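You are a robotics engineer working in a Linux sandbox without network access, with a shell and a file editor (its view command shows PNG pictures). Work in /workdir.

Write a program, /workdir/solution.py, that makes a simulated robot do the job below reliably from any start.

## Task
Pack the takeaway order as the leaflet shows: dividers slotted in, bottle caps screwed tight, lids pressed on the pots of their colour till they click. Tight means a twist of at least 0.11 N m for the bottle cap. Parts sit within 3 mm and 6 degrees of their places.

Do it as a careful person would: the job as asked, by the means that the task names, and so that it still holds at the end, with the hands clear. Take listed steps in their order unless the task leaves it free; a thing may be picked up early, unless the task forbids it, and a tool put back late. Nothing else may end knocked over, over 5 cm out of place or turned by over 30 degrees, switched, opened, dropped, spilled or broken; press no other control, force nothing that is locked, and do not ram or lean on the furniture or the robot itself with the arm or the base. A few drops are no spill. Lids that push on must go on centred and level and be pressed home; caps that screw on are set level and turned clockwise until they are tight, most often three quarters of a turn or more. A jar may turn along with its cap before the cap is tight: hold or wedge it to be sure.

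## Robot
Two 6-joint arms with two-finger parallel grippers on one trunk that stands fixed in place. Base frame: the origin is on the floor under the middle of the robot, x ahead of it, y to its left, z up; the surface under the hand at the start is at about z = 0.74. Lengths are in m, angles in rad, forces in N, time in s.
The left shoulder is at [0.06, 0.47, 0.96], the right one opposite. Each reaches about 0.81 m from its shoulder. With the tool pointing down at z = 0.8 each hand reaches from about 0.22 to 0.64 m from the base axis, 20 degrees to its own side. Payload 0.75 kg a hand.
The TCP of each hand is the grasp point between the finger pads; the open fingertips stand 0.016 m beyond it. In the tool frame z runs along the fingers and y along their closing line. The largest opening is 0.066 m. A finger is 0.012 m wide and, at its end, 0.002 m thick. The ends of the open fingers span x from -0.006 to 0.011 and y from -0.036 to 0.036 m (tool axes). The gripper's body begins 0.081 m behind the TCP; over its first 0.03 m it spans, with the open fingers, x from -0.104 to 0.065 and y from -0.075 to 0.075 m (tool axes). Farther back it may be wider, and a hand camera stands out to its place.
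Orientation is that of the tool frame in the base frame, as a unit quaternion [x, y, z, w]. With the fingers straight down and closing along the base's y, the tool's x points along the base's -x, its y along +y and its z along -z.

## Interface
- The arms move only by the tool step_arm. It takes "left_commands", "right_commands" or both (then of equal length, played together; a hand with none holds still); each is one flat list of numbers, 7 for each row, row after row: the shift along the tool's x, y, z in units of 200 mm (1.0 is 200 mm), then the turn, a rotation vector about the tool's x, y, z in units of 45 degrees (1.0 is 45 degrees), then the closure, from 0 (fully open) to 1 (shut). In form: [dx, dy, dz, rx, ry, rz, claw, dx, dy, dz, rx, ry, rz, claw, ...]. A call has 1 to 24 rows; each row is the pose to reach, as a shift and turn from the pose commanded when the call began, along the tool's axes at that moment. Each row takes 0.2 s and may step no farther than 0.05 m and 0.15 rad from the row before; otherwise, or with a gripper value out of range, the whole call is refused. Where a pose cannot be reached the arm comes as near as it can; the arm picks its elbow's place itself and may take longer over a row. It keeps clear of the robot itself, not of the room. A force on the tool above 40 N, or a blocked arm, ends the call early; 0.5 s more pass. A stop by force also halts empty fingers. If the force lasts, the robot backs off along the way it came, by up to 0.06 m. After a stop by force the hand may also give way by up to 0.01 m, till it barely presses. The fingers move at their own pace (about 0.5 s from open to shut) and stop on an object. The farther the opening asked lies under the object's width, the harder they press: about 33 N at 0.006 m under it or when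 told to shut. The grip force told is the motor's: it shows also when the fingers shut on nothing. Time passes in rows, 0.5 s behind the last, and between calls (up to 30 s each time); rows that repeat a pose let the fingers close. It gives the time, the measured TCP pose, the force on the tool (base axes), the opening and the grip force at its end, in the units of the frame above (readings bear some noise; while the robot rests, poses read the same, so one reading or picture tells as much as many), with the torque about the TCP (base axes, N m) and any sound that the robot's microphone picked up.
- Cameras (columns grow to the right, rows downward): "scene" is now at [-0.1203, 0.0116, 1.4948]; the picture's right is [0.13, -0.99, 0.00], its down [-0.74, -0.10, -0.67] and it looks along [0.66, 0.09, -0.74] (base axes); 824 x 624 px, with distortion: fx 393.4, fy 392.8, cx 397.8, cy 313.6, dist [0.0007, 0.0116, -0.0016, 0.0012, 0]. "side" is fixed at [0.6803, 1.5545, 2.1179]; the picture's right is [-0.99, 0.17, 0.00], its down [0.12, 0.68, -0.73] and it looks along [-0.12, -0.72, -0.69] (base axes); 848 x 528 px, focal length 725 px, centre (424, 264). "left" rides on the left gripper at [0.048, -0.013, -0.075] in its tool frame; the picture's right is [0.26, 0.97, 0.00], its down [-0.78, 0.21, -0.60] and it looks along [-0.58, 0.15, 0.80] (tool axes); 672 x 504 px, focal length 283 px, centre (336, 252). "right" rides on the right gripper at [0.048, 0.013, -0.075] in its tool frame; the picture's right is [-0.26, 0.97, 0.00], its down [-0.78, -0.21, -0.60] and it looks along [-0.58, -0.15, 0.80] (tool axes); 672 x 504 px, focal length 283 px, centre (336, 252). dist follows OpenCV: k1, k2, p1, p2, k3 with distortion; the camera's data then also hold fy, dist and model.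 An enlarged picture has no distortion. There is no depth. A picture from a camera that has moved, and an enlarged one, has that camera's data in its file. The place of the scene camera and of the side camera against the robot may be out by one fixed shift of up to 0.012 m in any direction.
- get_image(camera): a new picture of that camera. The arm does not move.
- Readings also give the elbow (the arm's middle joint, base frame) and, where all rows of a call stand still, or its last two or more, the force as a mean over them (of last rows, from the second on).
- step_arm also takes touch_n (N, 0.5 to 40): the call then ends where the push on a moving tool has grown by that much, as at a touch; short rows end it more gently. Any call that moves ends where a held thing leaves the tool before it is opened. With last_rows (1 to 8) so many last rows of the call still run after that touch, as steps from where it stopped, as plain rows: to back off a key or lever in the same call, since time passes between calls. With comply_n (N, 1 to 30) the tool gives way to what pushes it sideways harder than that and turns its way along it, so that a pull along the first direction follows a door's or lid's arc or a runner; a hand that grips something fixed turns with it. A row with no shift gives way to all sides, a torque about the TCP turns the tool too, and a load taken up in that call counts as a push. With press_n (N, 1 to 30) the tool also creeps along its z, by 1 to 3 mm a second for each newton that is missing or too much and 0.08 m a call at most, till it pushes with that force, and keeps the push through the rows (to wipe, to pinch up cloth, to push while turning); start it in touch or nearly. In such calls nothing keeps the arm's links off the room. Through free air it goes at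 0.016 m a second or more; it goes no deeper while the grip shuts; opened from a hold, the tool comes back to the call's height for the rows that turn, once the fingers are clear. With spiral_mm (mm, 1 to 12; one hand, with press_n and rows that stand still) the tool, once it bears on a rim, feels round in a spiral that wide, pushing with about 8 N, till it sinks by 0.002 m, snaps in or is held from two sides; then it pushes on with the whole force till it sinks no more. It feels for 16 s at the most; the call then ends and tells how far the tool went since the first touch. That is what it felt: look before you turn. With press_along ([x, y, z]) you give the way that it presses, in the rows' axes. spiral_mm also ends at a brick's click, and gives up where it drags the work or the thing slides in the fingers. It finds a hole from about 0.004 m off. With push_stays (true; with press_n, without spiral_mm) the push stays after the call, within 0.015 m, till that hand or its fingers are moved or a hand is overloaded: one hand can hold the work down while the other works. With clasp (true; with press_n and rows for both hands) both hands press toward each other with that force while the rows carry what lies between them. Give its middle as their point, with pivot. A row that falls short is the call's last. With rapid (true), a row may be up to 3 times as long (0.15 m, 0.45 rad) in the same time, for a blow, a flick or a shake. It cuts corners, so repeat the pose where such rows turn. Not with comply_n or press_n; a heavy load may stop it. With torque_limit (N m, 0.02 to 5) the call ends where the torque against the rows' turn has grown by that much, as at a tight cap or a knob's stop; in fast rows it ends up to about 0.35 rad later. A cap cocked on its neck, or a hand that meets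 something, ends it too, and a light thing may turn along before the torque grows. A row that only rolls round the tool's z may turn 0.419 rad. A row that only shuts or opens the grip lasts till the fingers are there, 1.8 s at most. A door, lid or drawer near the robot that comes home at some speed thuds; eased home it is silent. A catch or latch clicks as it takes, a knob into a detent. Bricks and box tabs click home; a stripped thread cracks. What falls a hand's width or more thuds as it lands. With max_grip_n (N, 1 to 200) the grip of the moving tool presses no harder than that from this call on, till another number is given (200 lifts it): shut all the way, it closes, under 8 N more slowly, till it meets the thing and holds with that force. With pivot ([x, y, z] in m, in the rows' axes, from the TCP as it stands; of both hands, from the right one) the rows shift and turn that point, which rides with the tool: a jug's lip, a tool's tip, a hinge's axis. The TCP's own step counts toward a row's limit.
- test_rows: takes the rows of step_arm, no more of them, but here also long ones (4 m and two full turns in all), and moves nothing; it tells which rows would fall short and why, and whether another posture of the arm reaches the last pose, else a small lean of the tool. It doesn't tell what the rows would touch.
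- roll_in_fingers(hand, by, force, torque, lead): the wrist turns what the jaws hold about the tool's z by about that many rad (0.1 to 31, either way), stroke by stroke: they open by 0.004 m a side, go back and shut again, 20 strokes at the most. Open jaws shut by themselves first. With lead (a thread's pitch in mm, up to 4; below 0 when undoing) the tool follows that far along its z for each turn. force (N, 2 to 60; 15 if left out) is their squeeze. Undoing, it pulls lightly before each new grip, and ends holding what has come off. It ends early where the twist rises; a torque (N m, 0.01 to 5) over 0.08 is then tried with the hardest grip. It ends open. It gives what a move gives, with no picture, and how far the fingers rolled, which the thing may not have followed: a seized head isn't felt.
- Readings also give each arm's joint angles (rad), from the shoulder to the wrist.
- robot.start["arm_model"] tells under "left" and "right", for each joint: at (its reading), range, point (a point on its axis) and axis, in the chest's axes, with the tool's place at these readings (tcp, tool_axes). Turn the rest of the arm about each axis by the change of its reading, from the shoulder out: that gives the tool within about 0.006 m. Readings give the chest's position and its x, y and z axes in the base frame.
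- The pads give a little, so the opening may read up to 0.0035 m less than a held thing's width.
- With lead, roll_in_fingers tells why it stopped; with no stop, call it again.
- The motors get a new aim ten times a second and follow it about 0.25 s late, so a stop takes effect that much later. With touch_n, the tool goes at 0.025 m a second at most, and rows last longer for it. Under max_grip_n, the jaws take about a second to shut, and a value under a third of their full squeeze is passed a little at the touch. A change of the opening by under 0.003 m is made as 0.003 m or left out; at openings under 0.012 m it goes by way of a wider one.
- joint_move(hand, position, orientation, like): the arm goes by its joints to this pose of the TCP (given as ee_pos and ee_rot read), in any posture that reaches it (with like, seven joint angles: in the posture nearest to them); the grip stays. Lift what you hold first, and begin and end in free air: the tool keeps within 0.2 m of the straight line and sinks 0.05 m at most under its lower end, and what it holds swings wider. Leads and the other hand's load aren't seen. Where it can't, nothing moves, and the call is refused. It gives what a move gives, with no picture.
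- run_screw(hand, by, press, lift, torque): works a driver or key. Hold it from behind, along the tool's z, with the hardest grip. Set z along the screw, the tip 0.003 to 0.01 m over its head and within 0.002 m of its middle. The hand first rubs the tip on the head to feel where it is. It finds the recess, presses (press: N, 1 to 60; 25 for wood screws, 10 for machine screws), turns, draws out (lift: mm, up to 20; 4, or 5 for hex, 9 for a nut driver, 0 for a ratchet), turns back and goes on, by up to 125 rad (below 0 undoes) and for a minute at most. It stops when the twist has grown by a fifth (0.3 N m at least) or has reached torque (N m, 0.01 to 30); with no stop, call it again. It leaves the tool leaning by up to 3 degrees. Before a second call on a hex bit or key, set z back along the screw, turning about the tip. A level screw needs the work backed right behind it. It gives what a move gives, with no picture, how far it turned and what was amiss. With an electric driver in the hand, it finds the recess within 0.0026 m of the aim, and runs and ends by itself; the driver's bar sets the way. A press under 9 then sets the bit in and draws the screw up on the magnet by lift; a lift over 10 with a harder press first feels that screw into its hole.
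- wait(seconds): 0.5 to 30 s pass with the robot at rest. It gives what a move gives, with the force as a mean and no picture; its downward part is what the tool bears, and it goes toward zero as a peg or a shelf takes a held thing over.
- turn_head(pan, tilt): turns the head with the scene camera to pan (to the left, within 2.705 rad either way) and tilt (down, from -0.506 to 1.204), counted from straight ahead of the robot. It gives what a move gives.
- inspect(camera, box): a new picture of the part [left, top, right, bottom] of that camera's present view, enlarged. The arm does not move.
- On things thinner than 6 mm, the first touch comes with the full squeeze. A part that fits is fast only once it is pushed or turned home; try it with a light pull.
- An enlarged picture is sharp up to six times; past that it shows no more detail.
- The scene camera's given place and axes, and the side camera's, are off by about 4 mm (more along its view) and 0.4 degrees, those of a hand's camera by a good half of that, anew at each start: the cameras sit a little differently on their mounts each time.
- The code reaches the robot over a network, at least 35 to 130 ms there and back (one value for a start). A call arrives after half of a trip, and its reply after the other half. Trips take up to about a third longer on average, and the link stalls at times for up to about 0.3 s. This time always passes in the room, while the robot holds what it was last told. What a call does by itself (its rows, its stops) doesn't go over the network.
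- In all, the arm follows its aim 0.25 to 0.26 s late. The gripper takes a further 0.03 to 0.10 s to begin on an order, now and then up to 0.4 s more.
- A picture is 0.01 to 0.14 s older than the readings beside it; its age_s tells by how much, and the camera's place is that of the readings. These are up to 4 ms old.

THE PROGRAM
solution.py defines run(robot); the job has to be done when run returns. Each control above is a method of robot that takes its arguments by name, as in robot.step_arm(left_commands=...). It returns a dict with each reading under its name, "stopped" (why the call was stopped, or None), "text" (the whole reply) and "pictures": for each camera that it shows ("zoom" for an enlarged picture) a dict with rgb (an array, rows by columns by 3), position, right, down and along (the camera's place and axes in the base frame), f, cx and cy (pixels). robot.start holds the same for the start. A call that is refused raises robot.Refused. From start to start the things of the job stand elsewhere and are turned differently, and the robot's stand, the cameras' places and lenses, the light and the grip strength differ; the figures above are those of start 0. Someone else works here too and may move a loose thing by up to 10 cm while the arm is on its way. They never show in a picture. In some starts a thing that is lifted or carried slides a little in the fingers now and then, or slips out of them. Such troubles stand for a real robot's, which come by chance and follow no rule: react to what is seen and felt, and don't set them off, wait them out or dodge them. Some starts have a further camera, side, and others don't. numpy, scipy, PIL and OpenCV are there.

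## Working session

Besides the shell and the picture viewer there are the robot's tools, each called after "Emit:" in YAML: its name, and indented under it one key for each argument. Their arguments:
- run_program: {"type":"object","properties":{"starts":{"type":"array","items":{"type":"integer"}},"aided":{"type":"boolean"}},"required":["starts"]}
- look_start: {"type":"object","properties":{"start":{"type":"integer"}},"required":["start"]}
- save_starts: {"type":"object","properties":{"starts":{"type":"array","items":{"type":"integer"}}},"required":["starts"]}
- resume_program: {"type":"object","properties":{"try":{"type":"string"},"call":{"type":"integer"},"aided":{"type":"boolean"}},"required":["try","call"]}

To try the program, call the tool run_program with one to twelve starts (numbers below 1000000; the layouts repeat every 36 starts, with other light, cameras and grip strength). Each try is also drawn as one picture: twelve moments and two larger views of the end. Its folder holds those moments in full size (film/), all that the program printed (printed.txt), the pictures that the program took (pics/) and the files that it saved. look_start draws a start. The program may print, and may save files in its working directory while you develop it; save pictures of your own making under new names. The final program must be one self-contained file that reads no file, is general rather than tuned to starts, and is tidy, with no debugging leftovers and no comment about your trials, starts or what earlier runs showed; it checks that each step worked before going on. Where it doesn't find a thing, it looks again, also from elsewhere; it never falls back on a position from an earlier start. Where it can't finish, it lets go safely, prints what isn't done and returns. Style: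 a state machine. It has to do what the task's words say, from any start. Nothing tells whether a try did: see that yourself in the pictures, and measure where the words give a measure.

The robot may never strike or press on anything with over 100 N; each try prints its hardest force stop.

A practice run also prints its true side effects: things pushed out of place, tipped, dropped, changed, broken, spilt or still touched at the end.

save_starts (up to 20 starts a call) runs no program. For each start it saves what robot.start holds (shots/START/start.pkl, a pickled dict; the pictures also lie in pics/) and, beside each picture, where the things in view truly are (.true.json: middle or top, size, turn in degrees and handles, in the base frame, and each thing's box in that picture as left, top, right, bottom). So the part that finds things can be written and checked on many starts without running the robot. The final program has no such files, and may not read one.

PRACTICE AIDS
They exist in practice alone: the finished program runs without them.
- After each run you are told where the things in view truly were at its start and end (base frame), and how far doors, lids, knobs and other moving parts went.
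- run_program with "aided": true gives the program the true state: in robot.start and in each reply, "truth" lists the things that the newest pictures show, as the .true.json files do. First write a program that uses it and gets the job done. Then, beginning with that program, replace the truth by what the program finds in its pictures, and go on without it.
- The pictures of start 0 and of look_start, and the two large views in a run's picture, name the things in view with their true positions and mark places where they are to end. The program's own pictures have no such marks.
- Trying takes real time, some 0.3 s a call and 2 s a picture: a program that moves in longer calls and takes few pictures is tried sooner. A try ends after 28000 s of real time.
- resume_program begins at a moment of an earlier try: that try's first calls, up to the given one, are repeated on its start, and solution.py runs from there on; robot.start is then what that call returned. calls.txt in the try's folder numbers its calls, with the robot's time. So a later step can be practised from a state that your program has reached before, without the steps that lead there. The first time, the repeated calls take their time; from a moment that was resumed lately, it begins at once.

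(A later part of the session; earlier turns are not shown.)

```bash
cd /workdir; wc -l src/*.py dev/*.py; ps aux --sort=-%cpu | head -8; cat src/55_arm.py
```

```text
   150 src/10_geometry.py
   148 src/20_shapes.py
   301 src/30_vision.py
    75 src/40_kinematics.py
   131 src/50_belief.py
   201 src/55_arm.py
   280 src/60_world.py
   168 src/70_planning.py
   314 src/75_order.py
   524 src/80_job.py
    48 dev/base.py
    10 dev/calls.py
   100 dev/harness.py
    10 dev/joints.py
    26 dev/kin0.py
    87 dev/lib.py
    10 dev/mont.py
    67 dev/plan.py
    21 dev/rec.py
     9 dev/refind.py
    17 dev/relook.py
     5 dev/resume.py
     4 dev/show.py
    12 dev/slides.py
    15 dev/stats.py
    26 dev/synth.py
     9 dev/track.py
     6 dev/truth.py
    78 dev/vis0.py
    31 dev/x_cal.py
    43 dev/x_cap.py
    44 dev/x_lid.py
    19 dev/x_prof.py
     2 dev/x_run.py
    30 dev/x_sink.py
    20 dev/x_step.py
    13 dev/x_survey.py
  3054 total
USER       PID %CPU %MEM    VSZ   RSS TTY      STAT START   TIME COMMAND
root      4368  0.4  0.0      0     0 ?        I    08:30   1:03 [kdamond.0]
root         1  0.3  0.3  66200 13940 ?        S<Ll 05:06   1:39 /process_api --firecracker-init --addr 0.0.0.0:2024 --max-ws-buffer-size 32768 --block-local-connections --log-vsock-port 5002 --control-vsock-port 5001 --listen-vsock-port 2024 --tcp-readiness-only --auth-required
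root      6394  0.0  0.0      0     0 ?        I    11:34   0:00 [kworker/1:0-cgroup_pidlist_destroy]
root        43  0.0  0.0      0     0 ?        SN   05:06   0:04 [khugepaged]
root      6532  0.0  0.0      0     0 ?        I    11:58   0:00 [kworker/0:1-virtio_vsock]
root        15  0.0  0.0      0     0 ?        I    05:06   0:03 [rcu_preempt]


# --------------------------------------------------------------------------------------------------------- arm

JOINT_BIAS = np.array([0.7, 0.35, 0.5, 2.3, 2.0, 2.5]) * DEG
JOINT_DRIFT = np.array([0.07, 0.1, 0.12, 0.18, 0.18, 0.15]) * DEG
FRICTION = np.array([2.3, 14.0, 5.5, 3.4, 3.3, 2.5]) * 1e-3     # by how much each joint trails its command, rad
STIFFNESS = np.array([200, 300, 250, 50, 50, 15.0])             # N m per rad


class Trouble(Exception):
    """A step didn't work out."""


def blend(a, b, t):
    """The pose at share t of the way from a to b, with the wrist's centre going straight."""
    R = a[:3, :3] @ Rotation.from_rotvec(t * to_twist(inv(a) @ b)[3:]).as_matrix()
    wrist = (1 - t) * carry(a, [0, 0, -HAND]) + t * carry(b, [0, 0, -HAND])
    return pose(R, wrist + HAND * R[:, 2])


def length_in_rows(a, b, stride, swing):
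    x = to_twist(inv(a) @ b)
    return max(norm(x[:3]) / stride, norm(x[3:]) / swing)


def resample(path, stride, swing, ease=False):
    """Evenly timed poses along a path, without its first one."""
    run = np.r_[0, np.cumsum([length_in_rows(a, b, stride, swing) + 1e-6 for a, b in zip(path, path[1:])])]
    if ease:
        t = np.linspace(0, 1, int(np.ceil(1.5 * run[-1])) + 2)[1:]
        marks = run[-1] * t * t * (3 - 2 * t)
    else:
        marks = np.concatenate([np.linspace(a, b, int(np.ceil(b - a)) + 1)[1:] for a, b in zip(run, run[1:])])
    legs = np.clip(np.searchsorted(run, marks - 1e-9) - 1, 0, len(path) - 2)
    return [blend(path[k], path[k + 1], (m - run[k]) / (run[k + 1] - run[k])) for k, m in zip(legs, marks)]


class Arm:
    """One arm: where it truly is, and moves that make up for the friction in its joints."""

    def __init__(self, world, name):
        self.world, self.name, self.side = world, name, SIDES[name]
        self.base = Frame(world.belief, pose(p=shoulder(self.side)), sigmas(6, 2, 0.12, 0.05))
        self.bias = JointError(world.belief, JOINT_BIAS)
        self.drift = JointError(world.belief, JOINT_DRIFT)
        mount = from_twist(np.array(CAMERA_MOUNTS[name]))
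        self.camera = Camera(world.belief, name, mount, sigmas(3, 4, 0.3, 0.3), self)
        self.palm = Body(*PALM, carry(mount, LENS_HOUSING))
        self.reading = None
        self.lag = np.zeros(6)          # command minus reading
        self.claw = 0.0
        self.held = None

    def read(self, reply):
        q = np.delete(reply[self.name + '_joint angles'], 2)
        _, _, tool, axes, points = link_poses(self.side, q)
        J = np.cross(axes, tool[:3, 3] - points).T
        missing = reply[self.name + '_ee_pos'] - shoulder(self.side) - tool[:3, 3]
        q = q + J.T @ np.linalg.solve(J @ J.T + 0.01 * np.eye(3), missing)
        if self.reading is not None:
            way = norm((q - self.reading) * [1, 1, 1, 0.6, 0.6, 0.4])
            keep = np.exp(-way / 1.2) if way > 2e-3 else 1.0
            self.drift.value = self.drift.value * keep
            self.world.belief.loosen(self.drift, JOINT_DRIFT * np.sqrt(1 - keep ** 2), keep)
        self.reading = q
        self.opening = reply[self.name + '_grip_width']
        self.force = np.array(reply[self.name + '_contact_force'])
        self.torque = np.array(reply[self.name + '_ft_torque'])

    @property
    def error(self):
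        return self.bias.value + self.drift.value

    @property
    def pose(self):
        return self.pose_at(self.reading)

    @property
    def grips(self):
        """Whether the fingers still stand as far apart as the held thing is wide."""
        return self.opening > max(0.6 * self.held.shape.size[1] - 4 * MM, 0.5 * MM)

    def pose_at(self, reading):
        return self.base.pose @ forward(self.side, reading + self.error)

    def sensitivity(self):
        _, _, _, axes, points = link_poses(self.side, self.reading + self.error)
        J = self.base.sensitivity()
        J[:, self.bias.span] = J[:, self.drift.span] = adjoint(self.base.pose) @ np.c_[np.cross(points, axes), axes].T
        return J

    def finger(self, s):
        return self.pose @ shift(y=s * self.opening / 2)

    def bodies(self):
        upper, forearm, tool = self.base.pose @ link_poses(self.side, self.reading + self.error)[:3]
        return [(FINGER_BODIES[1], self.finger(1)), (FINGER_BODIES[-1], self.finger(-1)), (self.palm, tool),
                (FOREARM_BODY, forearm), (UPPER_ARM_BODY, upper)]

    def joints_for(self, tools):
        return inverse(self.side, inv(self.base.pose) @ tools) - self.error

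    def reaches(self, tools, margin=0.0):
        q = self.joints_for(tools)
        return np.all((q >= JOINT_LOW + margin) & (q <= JOINT_HIGH - margin), -1)

    def send(self, commands, **options):
        """Plays commanded poses, given as they would read, in one call."""
        start = inv(forward(self.side, self.reading + self.lag))
        rows = [np.r_[to_twist(start @ c) / np.repeat([0.2, np.pi / 4], 3), self.claw] for c in commands]
        reply = self.world.robot.step_arm(**{self.name + '_commands': np.ravel(rows).tolist()}, **options)
        self.world.read(reply)
        return reply

    def follow(self, joints, **options):
        """Takes the joints through these readings. Each is led by as much as it trails in its direction."""
        last, lag, commands = self.reading, self.lag, [forward(self.side, self.reading + self.lag)]
        marks = []
        for q in joints:
            way = np.sign(q - last) * (np.abs(q - last) > 6e-4)
            lag, last = np.where(way == 0, lag, way * FRICTION), np.where(way == 0, last, q)
            steps = resample([commands[-1], forward(self.side, last + lag)], 0.046, 0.14)
            commands += steps
            marks += [way] * len(steps)
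        for k in range(0, len(marks), 24):
            before, part = self.reading, commands[k + 1:k + 25]
            reply = self.send(part, **options)
            self.note_lag(part[-1], self.reading - before, marks[k:k + 24], reply['stopped'])
            if reply['stopped']:
                break
        return reply

    def note_lag(self, command, moved, ways, stopped):
        """A joint that has just turned trails by its friction; what else it lacks is sag, or chance if the move was short."""
        way = np.zeros(6)
        for step in ways:
            way = np.where(step == 0, way, step)
        lag = wrap(inverse(self.side, command) - self.reading)
        trust = np.clip(np.abs(moved).max() / 0.15, 0.4, 1) * (way != 0)
        self.lag = np.zeros(6) if stopped else lag + trust * (way * FRICTION - lag)

    def wrist_fix(self, frame, goal):
        """Joint readings at which the wrist alone has put a frame in the tool straight above a goal, and turned like it."""
        M = self.pose @ frame
        axes, points = link_poses(self.side, self.reading + self.error)[3:]
        rates = np.c_[np.cross(axes, M[:3, 3] - self.base.position - points)[:, :2], axes[:, 2]]
        miss = np.r_[(goal - M)[:2, 3], wrap(yaw_of(goal) - yaw_of(M))]
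        return self.reading + np.r_[0, 0, 0, np.linalg.solve(rates[3:].T, miss)]

    def slacken(self, lag):
        """Takes the command back to so far from the readings, so that the arm stops pushing."""
        self.send(resample([forward(self.side, self.reading + x) for x in (self.lag, lag)], 0.008, 0.14))
        self.lag = lag

    def set_opening(self, opening):
        self.claw = float(np.clip(1 - opening / OPENING, 0, 1))

    def grip(self, opening, **options):
        self.set_opening(opening)
        return self.send([forward(self.side, self.reading + self.lag)], **options)


class Push:
    """A frame in an arm's tool that bears straight down on something, at whatever height it rests."""

    def __init__(self, arm, frame):
        self.arm, self.frame = arm, frame
        self.force = 0.0
        self.friction = FRICTION * np.sign(self.give(arm.reading).round(5))
        self.trim = np.zeros(6)

    def give(self, q):
        """By how much the joints yield to each newton."""
        _, _, tool, axes, points = link_poses(self.arm.side, q)
        return -np.cross(axes, (tool @ self.frame)[:3, 3] - points)[:, 2] / STIFFNESS

    def joints(self, goals):
        height = (self.arm.pose @ self.frame)[2, 3]
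        return self.arm.joints_for(shift(z=height - goals[0][2, 3]) @ goals @ inv(self.frame))

    def step(self, goals, force, **options):
        """Takes the frame from over the first goal through the others, and makes up for how far it was pushed aside."""
        arm, joints = self.arm, self.joints(goals)
        commands = [forward(arm.side, arm.reading + arm.lag)]
        for last, q in zip(joints, joints[1:]):
            self.friction = np.where(np.abs(q - last) > 1e-3, np.sign(q - last) * FRICTION, self.friction)
            commands.append(forward(arm.side, q + self.friction + force * self.give(q) + self.trim))
        reply = arm.send(resample(commands, 0.008, 0.14), **options)
        if reply['stopped']:
            self.force, arm.lag, self.trim = 0.0, np.zeros(6), np.zeros(6)
            self.friction = FRICTION * np.sign(self.give(arm.reading).round(5))
        else:
            self.force, arm.lag = force, wrap(inverse(arm.side, commands[-1]) - arm.reading)
            self.trim += 0.6 * (self.joints(goals[-1:])[0] - arm.reading) * [1, 1, 1, 1, 1, 0]
        return reply

    def build(self, goal, force):
        while self.force < force:
            if self.step(np.array([goal, goal]), min(self.force + 7, force))['stopped']:
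                raise Trouble('the hand has met something hard')
```

```bash
cd /workdir; cat src/80_job.py
```

```text
# --------------------------------------------------------------------------------------------------------- job

TABLE_VIEWS = [box((200, 800), (-600, 820), (740, 860))] + [box((200, 800), ys, (740, 800))
                                                            for ys in ((-220, 380), (-620, -100), (260, 840))]
CARRIER_VIEW = box((-140, 140), (-70, 70), (0, 90))
IN_HAND = np.array([1, 0.5, 1, 15, 25, 10]) * MM
BLOCKED = 12.0          # N
PITCH = 3 * MM
TIGHT = 0.11            # N m
STOPS = 3               # times in a row that a tight cap has to resist that twist
MOST_TROUBLES = 40


class State(Enum):
    SURVEY = auto()
    SEARCH = auto()
    ARRANGE = auto()
    CHOOSE = auto()
    APPROACH = auto()
    GRIP = auto()
    CARRY = auto()
    SET = auto()
    SCREW = auto()
    PRESS = auto()
    RELEASE = auto()
    CHECK = auto()
    RECOVER = auto()
    REVIEW = auto()
    GIVE_UP = auto()
    REPORT = auto()
    DONE = auto()


def watching(target, at):
    """A pose of the tool from which the hand's camera has a target in view, clear of the fingers."""
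    d = np.subtract(target, at)
    return pose(pointing(np.arctan2(d[1], d[0]), np.arctan2(np.hypot(*d[:2]), -d[2]) - 22 * DEG), at)


class Job:
    """The state machine. Each state is the method of its name, which returns the next state."""

    def __init__(self, robot):
        self.world = World(robot)
        self.steps = leaflet_steps()
        self.slots = list(itertools.chain(*self.steps))
        self.state = State.SURVEY
        self.move = None
        self.parked = set()
        self.arranged = self.reviewed = False
        self.troubles = self.streak = 0     # in all, and since the last move that went well

    def run(self):
        while self.state is not State.DONE:
            self.step()

    def step(self):
        try:
            self.state = getattr(self, self.state.name.lower())()
        except (Trouble, self.world.robot.Refused, np.linalg.LinAlgError) as trouble:
            print(f'{self.state.name.lower()}: {trouble}')
            self.troubles, self.streak = self.troubles + 1, self.streak + 1
            self.state = (State.REPORT if self.state is State.GIVE_UP else
                          State.GIVE_UP if self.troubles > MOST_TROUBLES else State.RECOVER)

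    # ---- motion

    def follow(self, arm, joints):
        self.parked.discard(arm)
        reply = arm.follow(joints)
        if reply['stopped']:
            raise Trouble(reply['stopped'])
        if arm.held and not arm.grips:
            raise Trouble(f'the {arm.held.kind} has left the fingers')

    def go(self, arm, path):
        self.follow(arm, arm.joints_for(np.array(resample([arm.pose, *path], 0.036, 0.12, ease=True))))

    def travel(self, arm, goal):
        """Takes the tool, over everything, to above a goal."""
        load = carry(arm.held.local, arm.held.shape.skin) if arm.held else np.zeros((0, 3))
        path = find_path(arm, goal, load, self.world.obstacles() + self.other(arm).bodies())
        if path is None:
            raise Trouble('there is no free way')
        if path[0, 2, 3] > arm.pose[2, 3] + 8 * MM:
            self.go(arm, path[:1])
        self.go(arm, path[1:])

    def park(self, arm):
        """Takes a hand out of the way, to its own side. What it holds stays upright."""
        if arm in self.parked:
            return
        if arm.held:
            x, y, _ = arm.held.position - arm.base.position
            aside = upright([0.42, 0.47 * arm.side, CRUISE + 0.02], yaw_of(arm.held.pose) - np.arctan2(y, x))
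            self.travel(arm, aside @ inv(arm.held.local))
        else:
            self.travel(arm, watching([0.43, 0.08, 0.76], [0.25, 0.48 * arm.side, 1.1]))
        self.parked.add(arm)

    def other(self, arm):
        return self.world.arms[arm is self.world.arms[0]]

    def reach(self, arm, frame, goal, speed=0.03):
        """Moves a frame that is fixed in the tool straight to a goal, at so much a row."""
        far = norm((arm.pose @ frame - goal)[:3, 3]) > 2 * speed
        self.follow(arm, arm.joints_for(np.array(resample([arm.pose, goal @ inv(frame)], speed, 0.1, ease=far))))

    def settle(self, arm, frame, goal, tolerance, slack):
        """Brings such a frame to a goal, within a tolerance along the goal's x and y, and a slack in height."""
        for _ in range(6):
            miss = carry(inv(goal), (arm.pose @ frame)[:3, 3])
            fix = arm.wrist_fix(frame, goal)
            near = abs(miss[2]) < slack and np.abs(fix - arm.reading).max() < 0.03
            if near and np.all(np.abs(miss[:2]) < tolerance) and lean_of(inv(goal) @ arm.pose @ frame) < 1.2 * DEG:
                return
            if near and lean_of(inv(goal) @ arm.pose_at(fix) @ frame) < 1 * DEG:
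                self.follow(arm, [fix])
            else:
                self.reach(arm, frame, goal, 0.012)

    # ---- looking

    def look_over(self, views):
        """Takes some pictures, each given by camera and region. Returns the things that showed in any of them."""
        seen = set()
        for camera, region in views:
            self.world.look(camera, region)
            seen |= {thing for thing in self.world.things if thing.fit and thing.fit.good}
        return seen

    def carrier_views(self, arms):
        region = carry(self.world.carrier.pose, CARRIER_VIEW)
        return [(self.world.scene, region)] + [(arm.camera, region) for arm in arms if not arm.held]

    def sight(self, within):
        """Makes sure with the hand's camera that the thing still stands about where it was."""
        thing, planned = self.move.thing, self.move.thing.position
        seen = self.look_over([(self.move.arm.camera, None)])
        if not thing.known or thing not in seen or norm(thing.position - planned) > within:
            raise Trouble(f'the {thing.kind} is not where it was')

    def watch(self, closely=True):
        """Looks at the held thing over its place; a divider is edge on to its own hand, so also from elsewhere."""
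        move, world, planned = self.move, self.world, self.move.target
        views = self.carrier_views([self.other(move.arm)]) if closely and 'divider' in move.thing.kind else []
        seen = self.look_over(views + [(move.arm.camera, None)])
        if move.onto and (not move.onto.known or norm((move.target - planned)[:3, 3]) > 15 * MM):
            raise Trouble(f'the {move.onto.kind} is not where it was')
        if closely and move.thing not in seen:
            raise Trouble(f'the {move.thing.kind} does not show in the fingers')
        if closely and move.onto and not seen & {world.carrier, *world.riders(world.carrier)}:
            raise Trouble(f'the {move.onto.kind} does not show')

    # ---- handling

    def take(self):
        """Lowers the open fingers round the thing, with a last look on the way, and closes them."""
        move = self.move
        arm, thing, grip, frame = move.arm, move.thing, move.grip, inv(move.grasp)
        room = np.array([4, np.clip((arm.opening / MM - grip.width) / 2 - 2.5, 1, 3)]) * MM
        above = shift(z=max(self.world.top(thing) - grip.height * MM, 0) + 7 * MM)
        self.reach(arm, frame, above @ move.source, 0.012)
        self.sight(4 * MM)
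        self.settle(arm, frame, above @ move.source, room, 4 * MM)
        self.settle(arm, frame, move.source, np.array([2, 1.2]) * MM, 2 * MM)
        arm.grip(0, max_grip_n=grip.force)
        if not max(grip.width - 5, 0.5) < arm.opening / MM < grip.width + (25 if move.purpose is Purpose.TIP else 3):
            raise Trouble(f'the fingers have missed the {thing.kind}')

    def let_go(self, arm, grip):
        arm.lag = np.clip(arm.lag, -FRICTION, FRICTION)
        arm.grip(max(grip.width * MM, arm.opening) + grip.slack * MM)
        arm.held = None
        self.go(arm, [shift(z=grip.rise) @ arm.pose])

    def gates(self):
        return np.array(self.move.grip.gates if self.move.slot else ()).reshape(-1, 3) * MM

    def height(self):
        return (self.move.thing.pose - self.move.target)[2, 3]

    def sink(self, to, below):
        """Lowers the held thing towards a height, leaning on it a little if need be. Tells whether it got below another."""
        move = self.move
        for extra in (0, 2 * MM, 4 * MM):
            self.reach(move.arm, move.thing.local, shift(z=to - extra) @ move.target, 0.006)
            if self.height() < below or move.arm.force[2] > BLOCKED:
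                break
        return self.height() < below

    def line_up(self, height, tolerance, slack):
        move = self.move
        self.settle(move.arm, move.thing.local, shift(z=height) @ move.target, tolerance, slack)

    def enter(self, gate, *tolerance):
        """Lines the held thing up just above an opening and lowers it through; where it catches, once more from there."""
        self.line_up(gate + 6 * MM, tolerance, 3 * MM)
        if self.sink(gate - 6 * MM, gate - 3 * MM):
            return True
        self.line_up(self.height(), tolerance, 3 * MM)
        return self.sink(gate - 6 * MM, gate - 3 * MM)

    def land(self):
        """Takes the held thing down to its place. What nothing guides is lined up once more as it all but touches."""
        move, kind = self.move, self.move.thing.kind
        if move.slot and (move.slot.below or kind == 'long divider'):
            return 'lid' in kind or self.sink(-1 * MM, 2 * MM)
        self.line_up(4 * MM, 2.5 * MM, 2 * MM)
        if kind == 'short divider' or not move.slot:
            return self.sink(-1 * MM, 1.5 * MM)
        if not self.sink(1.2 * MM, 2.5 * MM):
            return False
        self.line_up(self.height(), 0.6 * MM, 2 * MM)
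        return True

    def rewatch(self):
        """A thing that has caught may have shifted in the fingers, and the carrier on the table."""
        self.world.carrier.loosen(sigmas(1.5, 0, 0, 0.7))
        self.move.thing.loosen(0.5 * SLIDE)
        self.watch()

    def seat(self):
        """Takes the move's thing to be at its goal."""
        move, thing = self.move, self.move.thing
        if move.slot:
            thing.reset(move.onto, move.place @ spin(move.set_turn), move.grip.play)
            move.slot.fill(thing)
        else:
            thing.attach(None)
            thing.loosen(sigmas(1, 1.5, 1.5, 1))

    def clicked(self):
        return 'lid' in self.move.thing.kind and any(word in self.world.sounds for word in ('snap', 'click'))

    def expect_fallen(self, thing):
        """A thing that has slipped out is expected in the place below the hand, if there is one, or else on the table."""
        move, spot = self.move, thing.position
        thing.parent.held = None
        if move.slot and move.thing is thing and norm((move.target[:3, 3] - spot)[:2]) < 0.02:
            self.seat()
        elif thing.origin[0] is self.world.rack and norm((carry(self.world.rack.pose, thing.origin[1][:3, 3]) - spot)[:2]) < 0.02:
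            thing.reset(*thing.origin, move.grip.play)
        else:
            self.world.lose(thing)

    # ---- states

    def survey(self):
        """Looks over the table with the hands out of the way. A thing in trouble that doesn't show is given up as lost."""
        world, thing = self.world, self.move and self.move.thing
        for arm in sorted(world.arms, key=lambda arm: arm.held is not None):
            self.park(arm)
        seen = self.look_over([(world.scene, region) for region in TABLE_VIEWS] + [(arm.camera, None) for arm in world.arms])
        if thing and thing.known and thing not in seen:
            region, absent = carry(thing.pose, thing.shape.body.corners * 2), False
            for camera in world.cameras:
                seen |= self.look_over([(camera, region)])
                absent |= world.gone(thing)
            if absent and thing not in seen and not thing.carried_by:
                world.lose(thing)
        return State.SEARCH if world.missing() else State.ARRANGE

    def search(self):
        """Looks for what is missing with the hands' cameras, from several places above the table."""
        world = self.world
        for arm in world.arms:
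            for x, y, ahead in ((0.3, 0.6, 0.12), (0.36, 0.42, 0.25), (0.28, 0.28, 0.08), (0.33, 0.14, 0.22)):
                if world.missing() and not arm.held:
                    self.travel(arm, watching([x + ahead, (1.4 * y - 0.2) * arm.side, TABLE], [x, y * arm.side, 1.03]))
                    self.look_over([(arm.camera, None), (world.scene, TABLE_VIEWS[2 + (arm.side > 0)])])
            self.park(arm)
        if not world.carrier.known:
            raise Trouble('the carrier is nowhere to be seen')
        return State.ARRANGE

    def arrange(self):
        """Either long side of the carrier may be its back: takes the one that leaves the hands more room."""
        if self.arranged:
            return State.CHOOSE
        world, costs = self.world, []
        for flip in FLIPS:
            planner, cost = Planner(world, absent=world.things[1:]), 0.0
            for slot in self.slots:
                M = world.carrier.pose @ spin(flip) @ slot.in_carrier
                thing, grip = next(t for t in world.things if t.kind == slot.kind), GRIPS[slot.kind]
                cost += min(100, *[least((arm, grip, planner.setting(thing, M, arm, grip)))
                                   for arm in world.arms]) * (3 if slot.kind == 'cap' else 1)
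                planner.coming.append((thing.shape.body, M))
            costs.append(cost)
        for slot in self.slots:
            if not slot.below:
                slot.place = spin(FLIPS[np.argmin(costs)]) @ slot.place
        self.arranged = True
        return State.CHOOSE

    def due(self, held):
        """The slots to work on: those for what is in a hand, else what is begun, else those of the leaflet's present step."""
        if held:
            unfilled = ([slot for slot in step if slot.due and not slot.thing] for step in self.steps)
            return [held.slot] if held.slot else [slot for slot in next(filter(None, unfilled), []) if slot.kind == held.kind]
        for step in [[slot for slot in self.slots if slot.below and slot.thing]] + self.steps:
            slots = [slot for slot in step if slot.due]
            if slots:
                return [slot for slot in slots if slot.thing][:1] or slots
        return []

    def choose(self):
        """Of the slots that are due, the one that is hardest to fill comes first."""
        planner = Planner(self.world, min(2.0 * self.streak, 6))
        held = planner.holder and planner.holder.held
        self.move = None if held or self.streak > 2 else planner.rescue(self.steps)
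        if self.move:
            return State.APPROACH
        moves = {slot: planner.next_move(slot) for slot in self.due(held)}
        if not moves and not held:
            return State.REPORT if self.reviewed else State.REVIEW
        slot = max(moves, key=lambda slot: (np.isfinite(moves[slot].cost), moves[slot].cost), default=None)
        self.move = moves[slot] if slot else planner.relay(held)
        self.reviewed = False
        if slot:
            slot.tries += 1 if np.isfinite(self.move.cost) else 5
        if np.isinf(self.move.cost):
            self.move = None
            raise Trouble(f'no hand can get at the {(slot or held).kind}')
        return State.CARRY if self.move.arm.held else State.APPROACH

    def approach(self):
        move = self.move
        arm, grip = move.arm, move.grip
        if not self.other(arm).held:
            self.park(self.other(arm))
        arm.set_opening((grip.width + (grip.slack if move.purpose is Purpose.NUDGE else grip.spare)) * MM)
        self.travel(arm, shift(z=grip.rise) @ move.source @ move.grasp)
        for _ in range(3):
            self.sight(15 * MM)
            hover = shift(z=grip.rise) @ move.source
            if norm((arm.pose @ inv(move.grasp) - hover)[:3, 3]) < 8 * MM:
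                break
            self.reach(arm, inv(move.grasp), hover, 0.015)
        return {Purpose.SCREW: State.SCREW, Purpose.PRESS: State.PRESS}.get(move.purpose, State.GRIP)

    def grip(self):
        move, world = self.move, self.world
        arm, thing, giver = move.arm, move.thing, move.thing.carried_by
        self.take()
        off = to_twist(move.grasp @ inv(arm.pose) @ move.source)
        for rider in world.riders(thing):
            rider.local = spin(-move.pick_turn) @ rider.local
        thing.origin = thing.parent, thing.local
        thing.reset(arm, inv(move.grasp) @ from_twist(off * [1, 0, 1, 0, 1, 0]), IN_HAND)
        arm.held, world.sounds = thing, ''
        if move.purpose is Purpose.NUDGE:
            move.slot.nudges += 1
            world.look(arm.camera)
            return State.SET
        if giver:
            self.let_go(giver, move.grip)
            self.park(giver)
        else:
            self.go(arm, [shift(z=0.03) @ arm.pose])
        if move.purpose is Purpose.TIP:
            self.align(move)
            return State.CHOOSE
        world.look(arm.camera)
        return State.CARRY

    def align(self, move):
        """A toast that is gripped aslant tips towards the hand: finds out how far."""
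        arm, thing = move.arm, move.thing
        tilt = np.arctan2(move.grasp[2, 1], abs(move.grasp[1, 1])) * np.sign(move.grasp[1, 1])
        pads = shift(z=move.grip.height * MM)
        thing.reset(arm, thing.local @ pads @ pose(turn(0, 0.8 * tilt)) @ inv(pads), sigmas(4, 4, 5, 2))
        thing.loosen(np.array([0, 0.02, 0, 0.3, 0, 0]) * abs(tilt))
        self.look_over([(arm.camera, None), (self.world.scene, carry(thing.pose, 2 * thing.shape.body.corners)), (arm.camera, None)])

    def carry(self):
        move = self.move
        arm, thing = move.arm, move.thing
        hover = shift(z=self.gates()[:, 0].max(initial=0) + 10 * MM)
        self.park(self.other(arm))
        self.travel(arm, hover @ move.target @ inv(thing.local))
        if move.purpose is Purpose.OFFER:
            self.reach(arm, thing.local, move.target, 0.015)
            self.look_over([(camera, carry(thing.pose, 1.5 * thing.shape.body.corners))
                            for camera in (self.world.scene, self.other(arm).camera)])
            return State.CHOOSE
        self.watch(closely=False)
        for _ in range(3):
            self.reach(arm, thing.local, hover @ move.target, 0.015)
            self.watch()
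            if norm((thing.pose - hover @ move.target)[:3, 3]) < 5 * MM:
                break
        return State.SET

    def set(self):
        """Takes the thing down through every opening to its place. Where it catches, it goes back up and looks again."""
        move, gates = self.move, self.gates()
        arm, thing = move.arm, move.thing
        for _ in range(4):
            if all(self.enter(*gate) for gate in gates[gates[:, 0] < self.height()]) and self.land():
                return State.RELEASE
            self.rewatch()
            passed = gates[gates[:, 0] > self.height() - 6 * MM, 0]
            self.reach(arm, thing.local, shift(z=max([self.height(), *passed[-1:]]) + 8 * MM) @ move.target)
            self.rewatch()
        raise Trouble(f'the {thing.kind} does not go in')

    def screw(self):
        """One stroke. The hand bears down so that the bottle stays put; a cap that keeps resisting the twist is tight."""
        move = self.move
        arm, slot = move.arm, move.slot
        self.take()
        axis = self.world.carrier.pose @ slot.below.place
        start = upright(axis[:3, 3], yaw_of(move.source))
        push, turned = Push(arm, inv(move.grasp)), 0.0
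        while turned < move.span - 20 * DEG and slot.stops < STOPS:
            force = np.interp(slot.turned / (2 * np.pi), [0.9, 1.2, 2, 3], [12, 19, 19, 24])
            push.build(start @ spin(-turned), force)
            angles = np.arange(turned, min(turned + 61 * DEG, move.span + 0.01), 7.5 * DEG)
            reply = push.step(shift(z=-PITCH * angles / (2 * np.pi)) @ start @ spin(-angles), force, torque_limit=TIGHT)
            more = wrap(yaw_of(start) - yaw_of(arm.pose @ push.frame) - turned)
            turned, slot.turned = turned + more, slot.turned + more
            slot.stops = slot.stops + 1 if reply['stopped'] else 0
            if not reply['stopped']:
                arm.slacken(arm.lag * [1, 1, 1, 1, 1, 0])
        arm.slacken(np.zeros(6))
        return State.RELEASE

    def press(self):
        """Presses on the lid's middle with the shut fingers, ever harder, till it clicks."""
        move = self.move
        arm, frame = move.arm, inv(move.grasp)
        self.settle(arm, frame, shift(z=4 * MM) @ move.source, 1.5 * MM, 2 * MM)
        self.reach(arm, frame, shift(z=-2 * MM) @ move.source, 0.006)
        push, spot = Push(arm, frame), arm.pose @ frame
        for force in range(6, 31, 3):
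            if self.clicked() or push.step(np.array([spot, spot]), force)['stopped']:
                break
        arm.slacken(np.zeros(6))
        return State.RELEASE

    def release(self):
        move = self.move
        if move.arm.held:
            self.seat()
        self.let_go(move.arm, move.grip)
        return State.CHECK

    def check(self):
        """Looks at what the hand has left, and at what it may have disturbed."""
        move, world = self.move, self.world
        if move.slot:
            world.carrier.loosen(sigmas(2, 0, 0, 1))
            for thing in world.riders(world.carrier):
                near = thing is move.thing or move.thing.rides_on(thing)
                thing.loosen(GRIPS[thing.kind].play * (0.6 if near else 0.15) * (not thing.fast))
        seen = self.look_over([(move.arm.camera, None)])
        if move.thing not in seen:
            raise Trouble(f'the {move.thing.kind} does not show where it was left')
        if move.purpose is Purpose.SCREW and move.slot.stops == STOPS:
            move.slot.stops -= 1
            if move.thing.local[2, 3] > (CAP_REST + CAP_SEAT) / 2:
                raise Trouble('the cap resists before it is down')
            move.slot.fasten()
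        elif move.slot and self.clicked():
            move.slot.fasten()
        elif move.purpose is Purpose.PRESS:
            move.slot.stops += 1
            raise Trouble(f'the {move.thing.kind} has not clicked')
        self.streak = 0
        return State.CHOOSE

    def recover(self):
        """Stops pushing, opens hands that carry nothing, and doubts the poses of the things that were in play."""
        move, world = self.move, self.world
        for arm in world.arms:
            if arm not in self.parked:
                arm.slacken(np.zeros(6))
            if arm.held and not arm.grips:
                self.expect_fallen(arm.held)
            if not arm.held and arm not in self.parked:
                arm.grip(arm.opening + 9 * MM)
        if move:
            roots = {thing.root for thing in (move.thing, move.onto) if thing and not thing.carried_by}
            for thing in roots:
                thing.loosen(ON_TABLE * FLAT)
            if move.thing not in roots and not move.thing.fast:
                move.thing.loosen(2 * (SLIDE if move.thing.carried_by else GRIPS[move.thing.kind].play))
        return State.SURVEY

    def review(self):
        """With the hands clear, measures every part afresh."""
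        world = self.world
        for arm in world.arms:
            self.park(arm)
        world.carrier.loosen(sigmas(2, 0, 0, 1))
        for thing in world.riders(world.carrier):
            thing.loosen(0.5 * GRIPS[thing.kind].play * (not thing.fast))
        self.look_over(self.carrier_views(world.arms))
        self.reviewed = True
        return State.CHOOSE

    def give_up(self):
        """Lowers what a hand holds till it touches something, lets go of it and takes the hands away."""
        for arm in self.world.arms:
            if arm.held:
                down = shift(z=TABLE - 3 * MM - arm.held.position[2]) @ arm.pose
                arm.follow(arm.joints_for(np.array(resample([arm.pose, down], 0.01, 0.1))), touch_n=12)
                self.let_go(arm, GRIPS[arm.held.kind])
        for arm in self.world.arms:
            self.park(arm)
        return State.REPORT

    def report(self):
        undone = [slot.lack for slot in self.slots if not slot.done]
        print('Not done: ' + '; '.join(undone) + '.' if undone else 'The order is packed.')
        return State.DONE


def run(robot):
    Job(robot).run()
```

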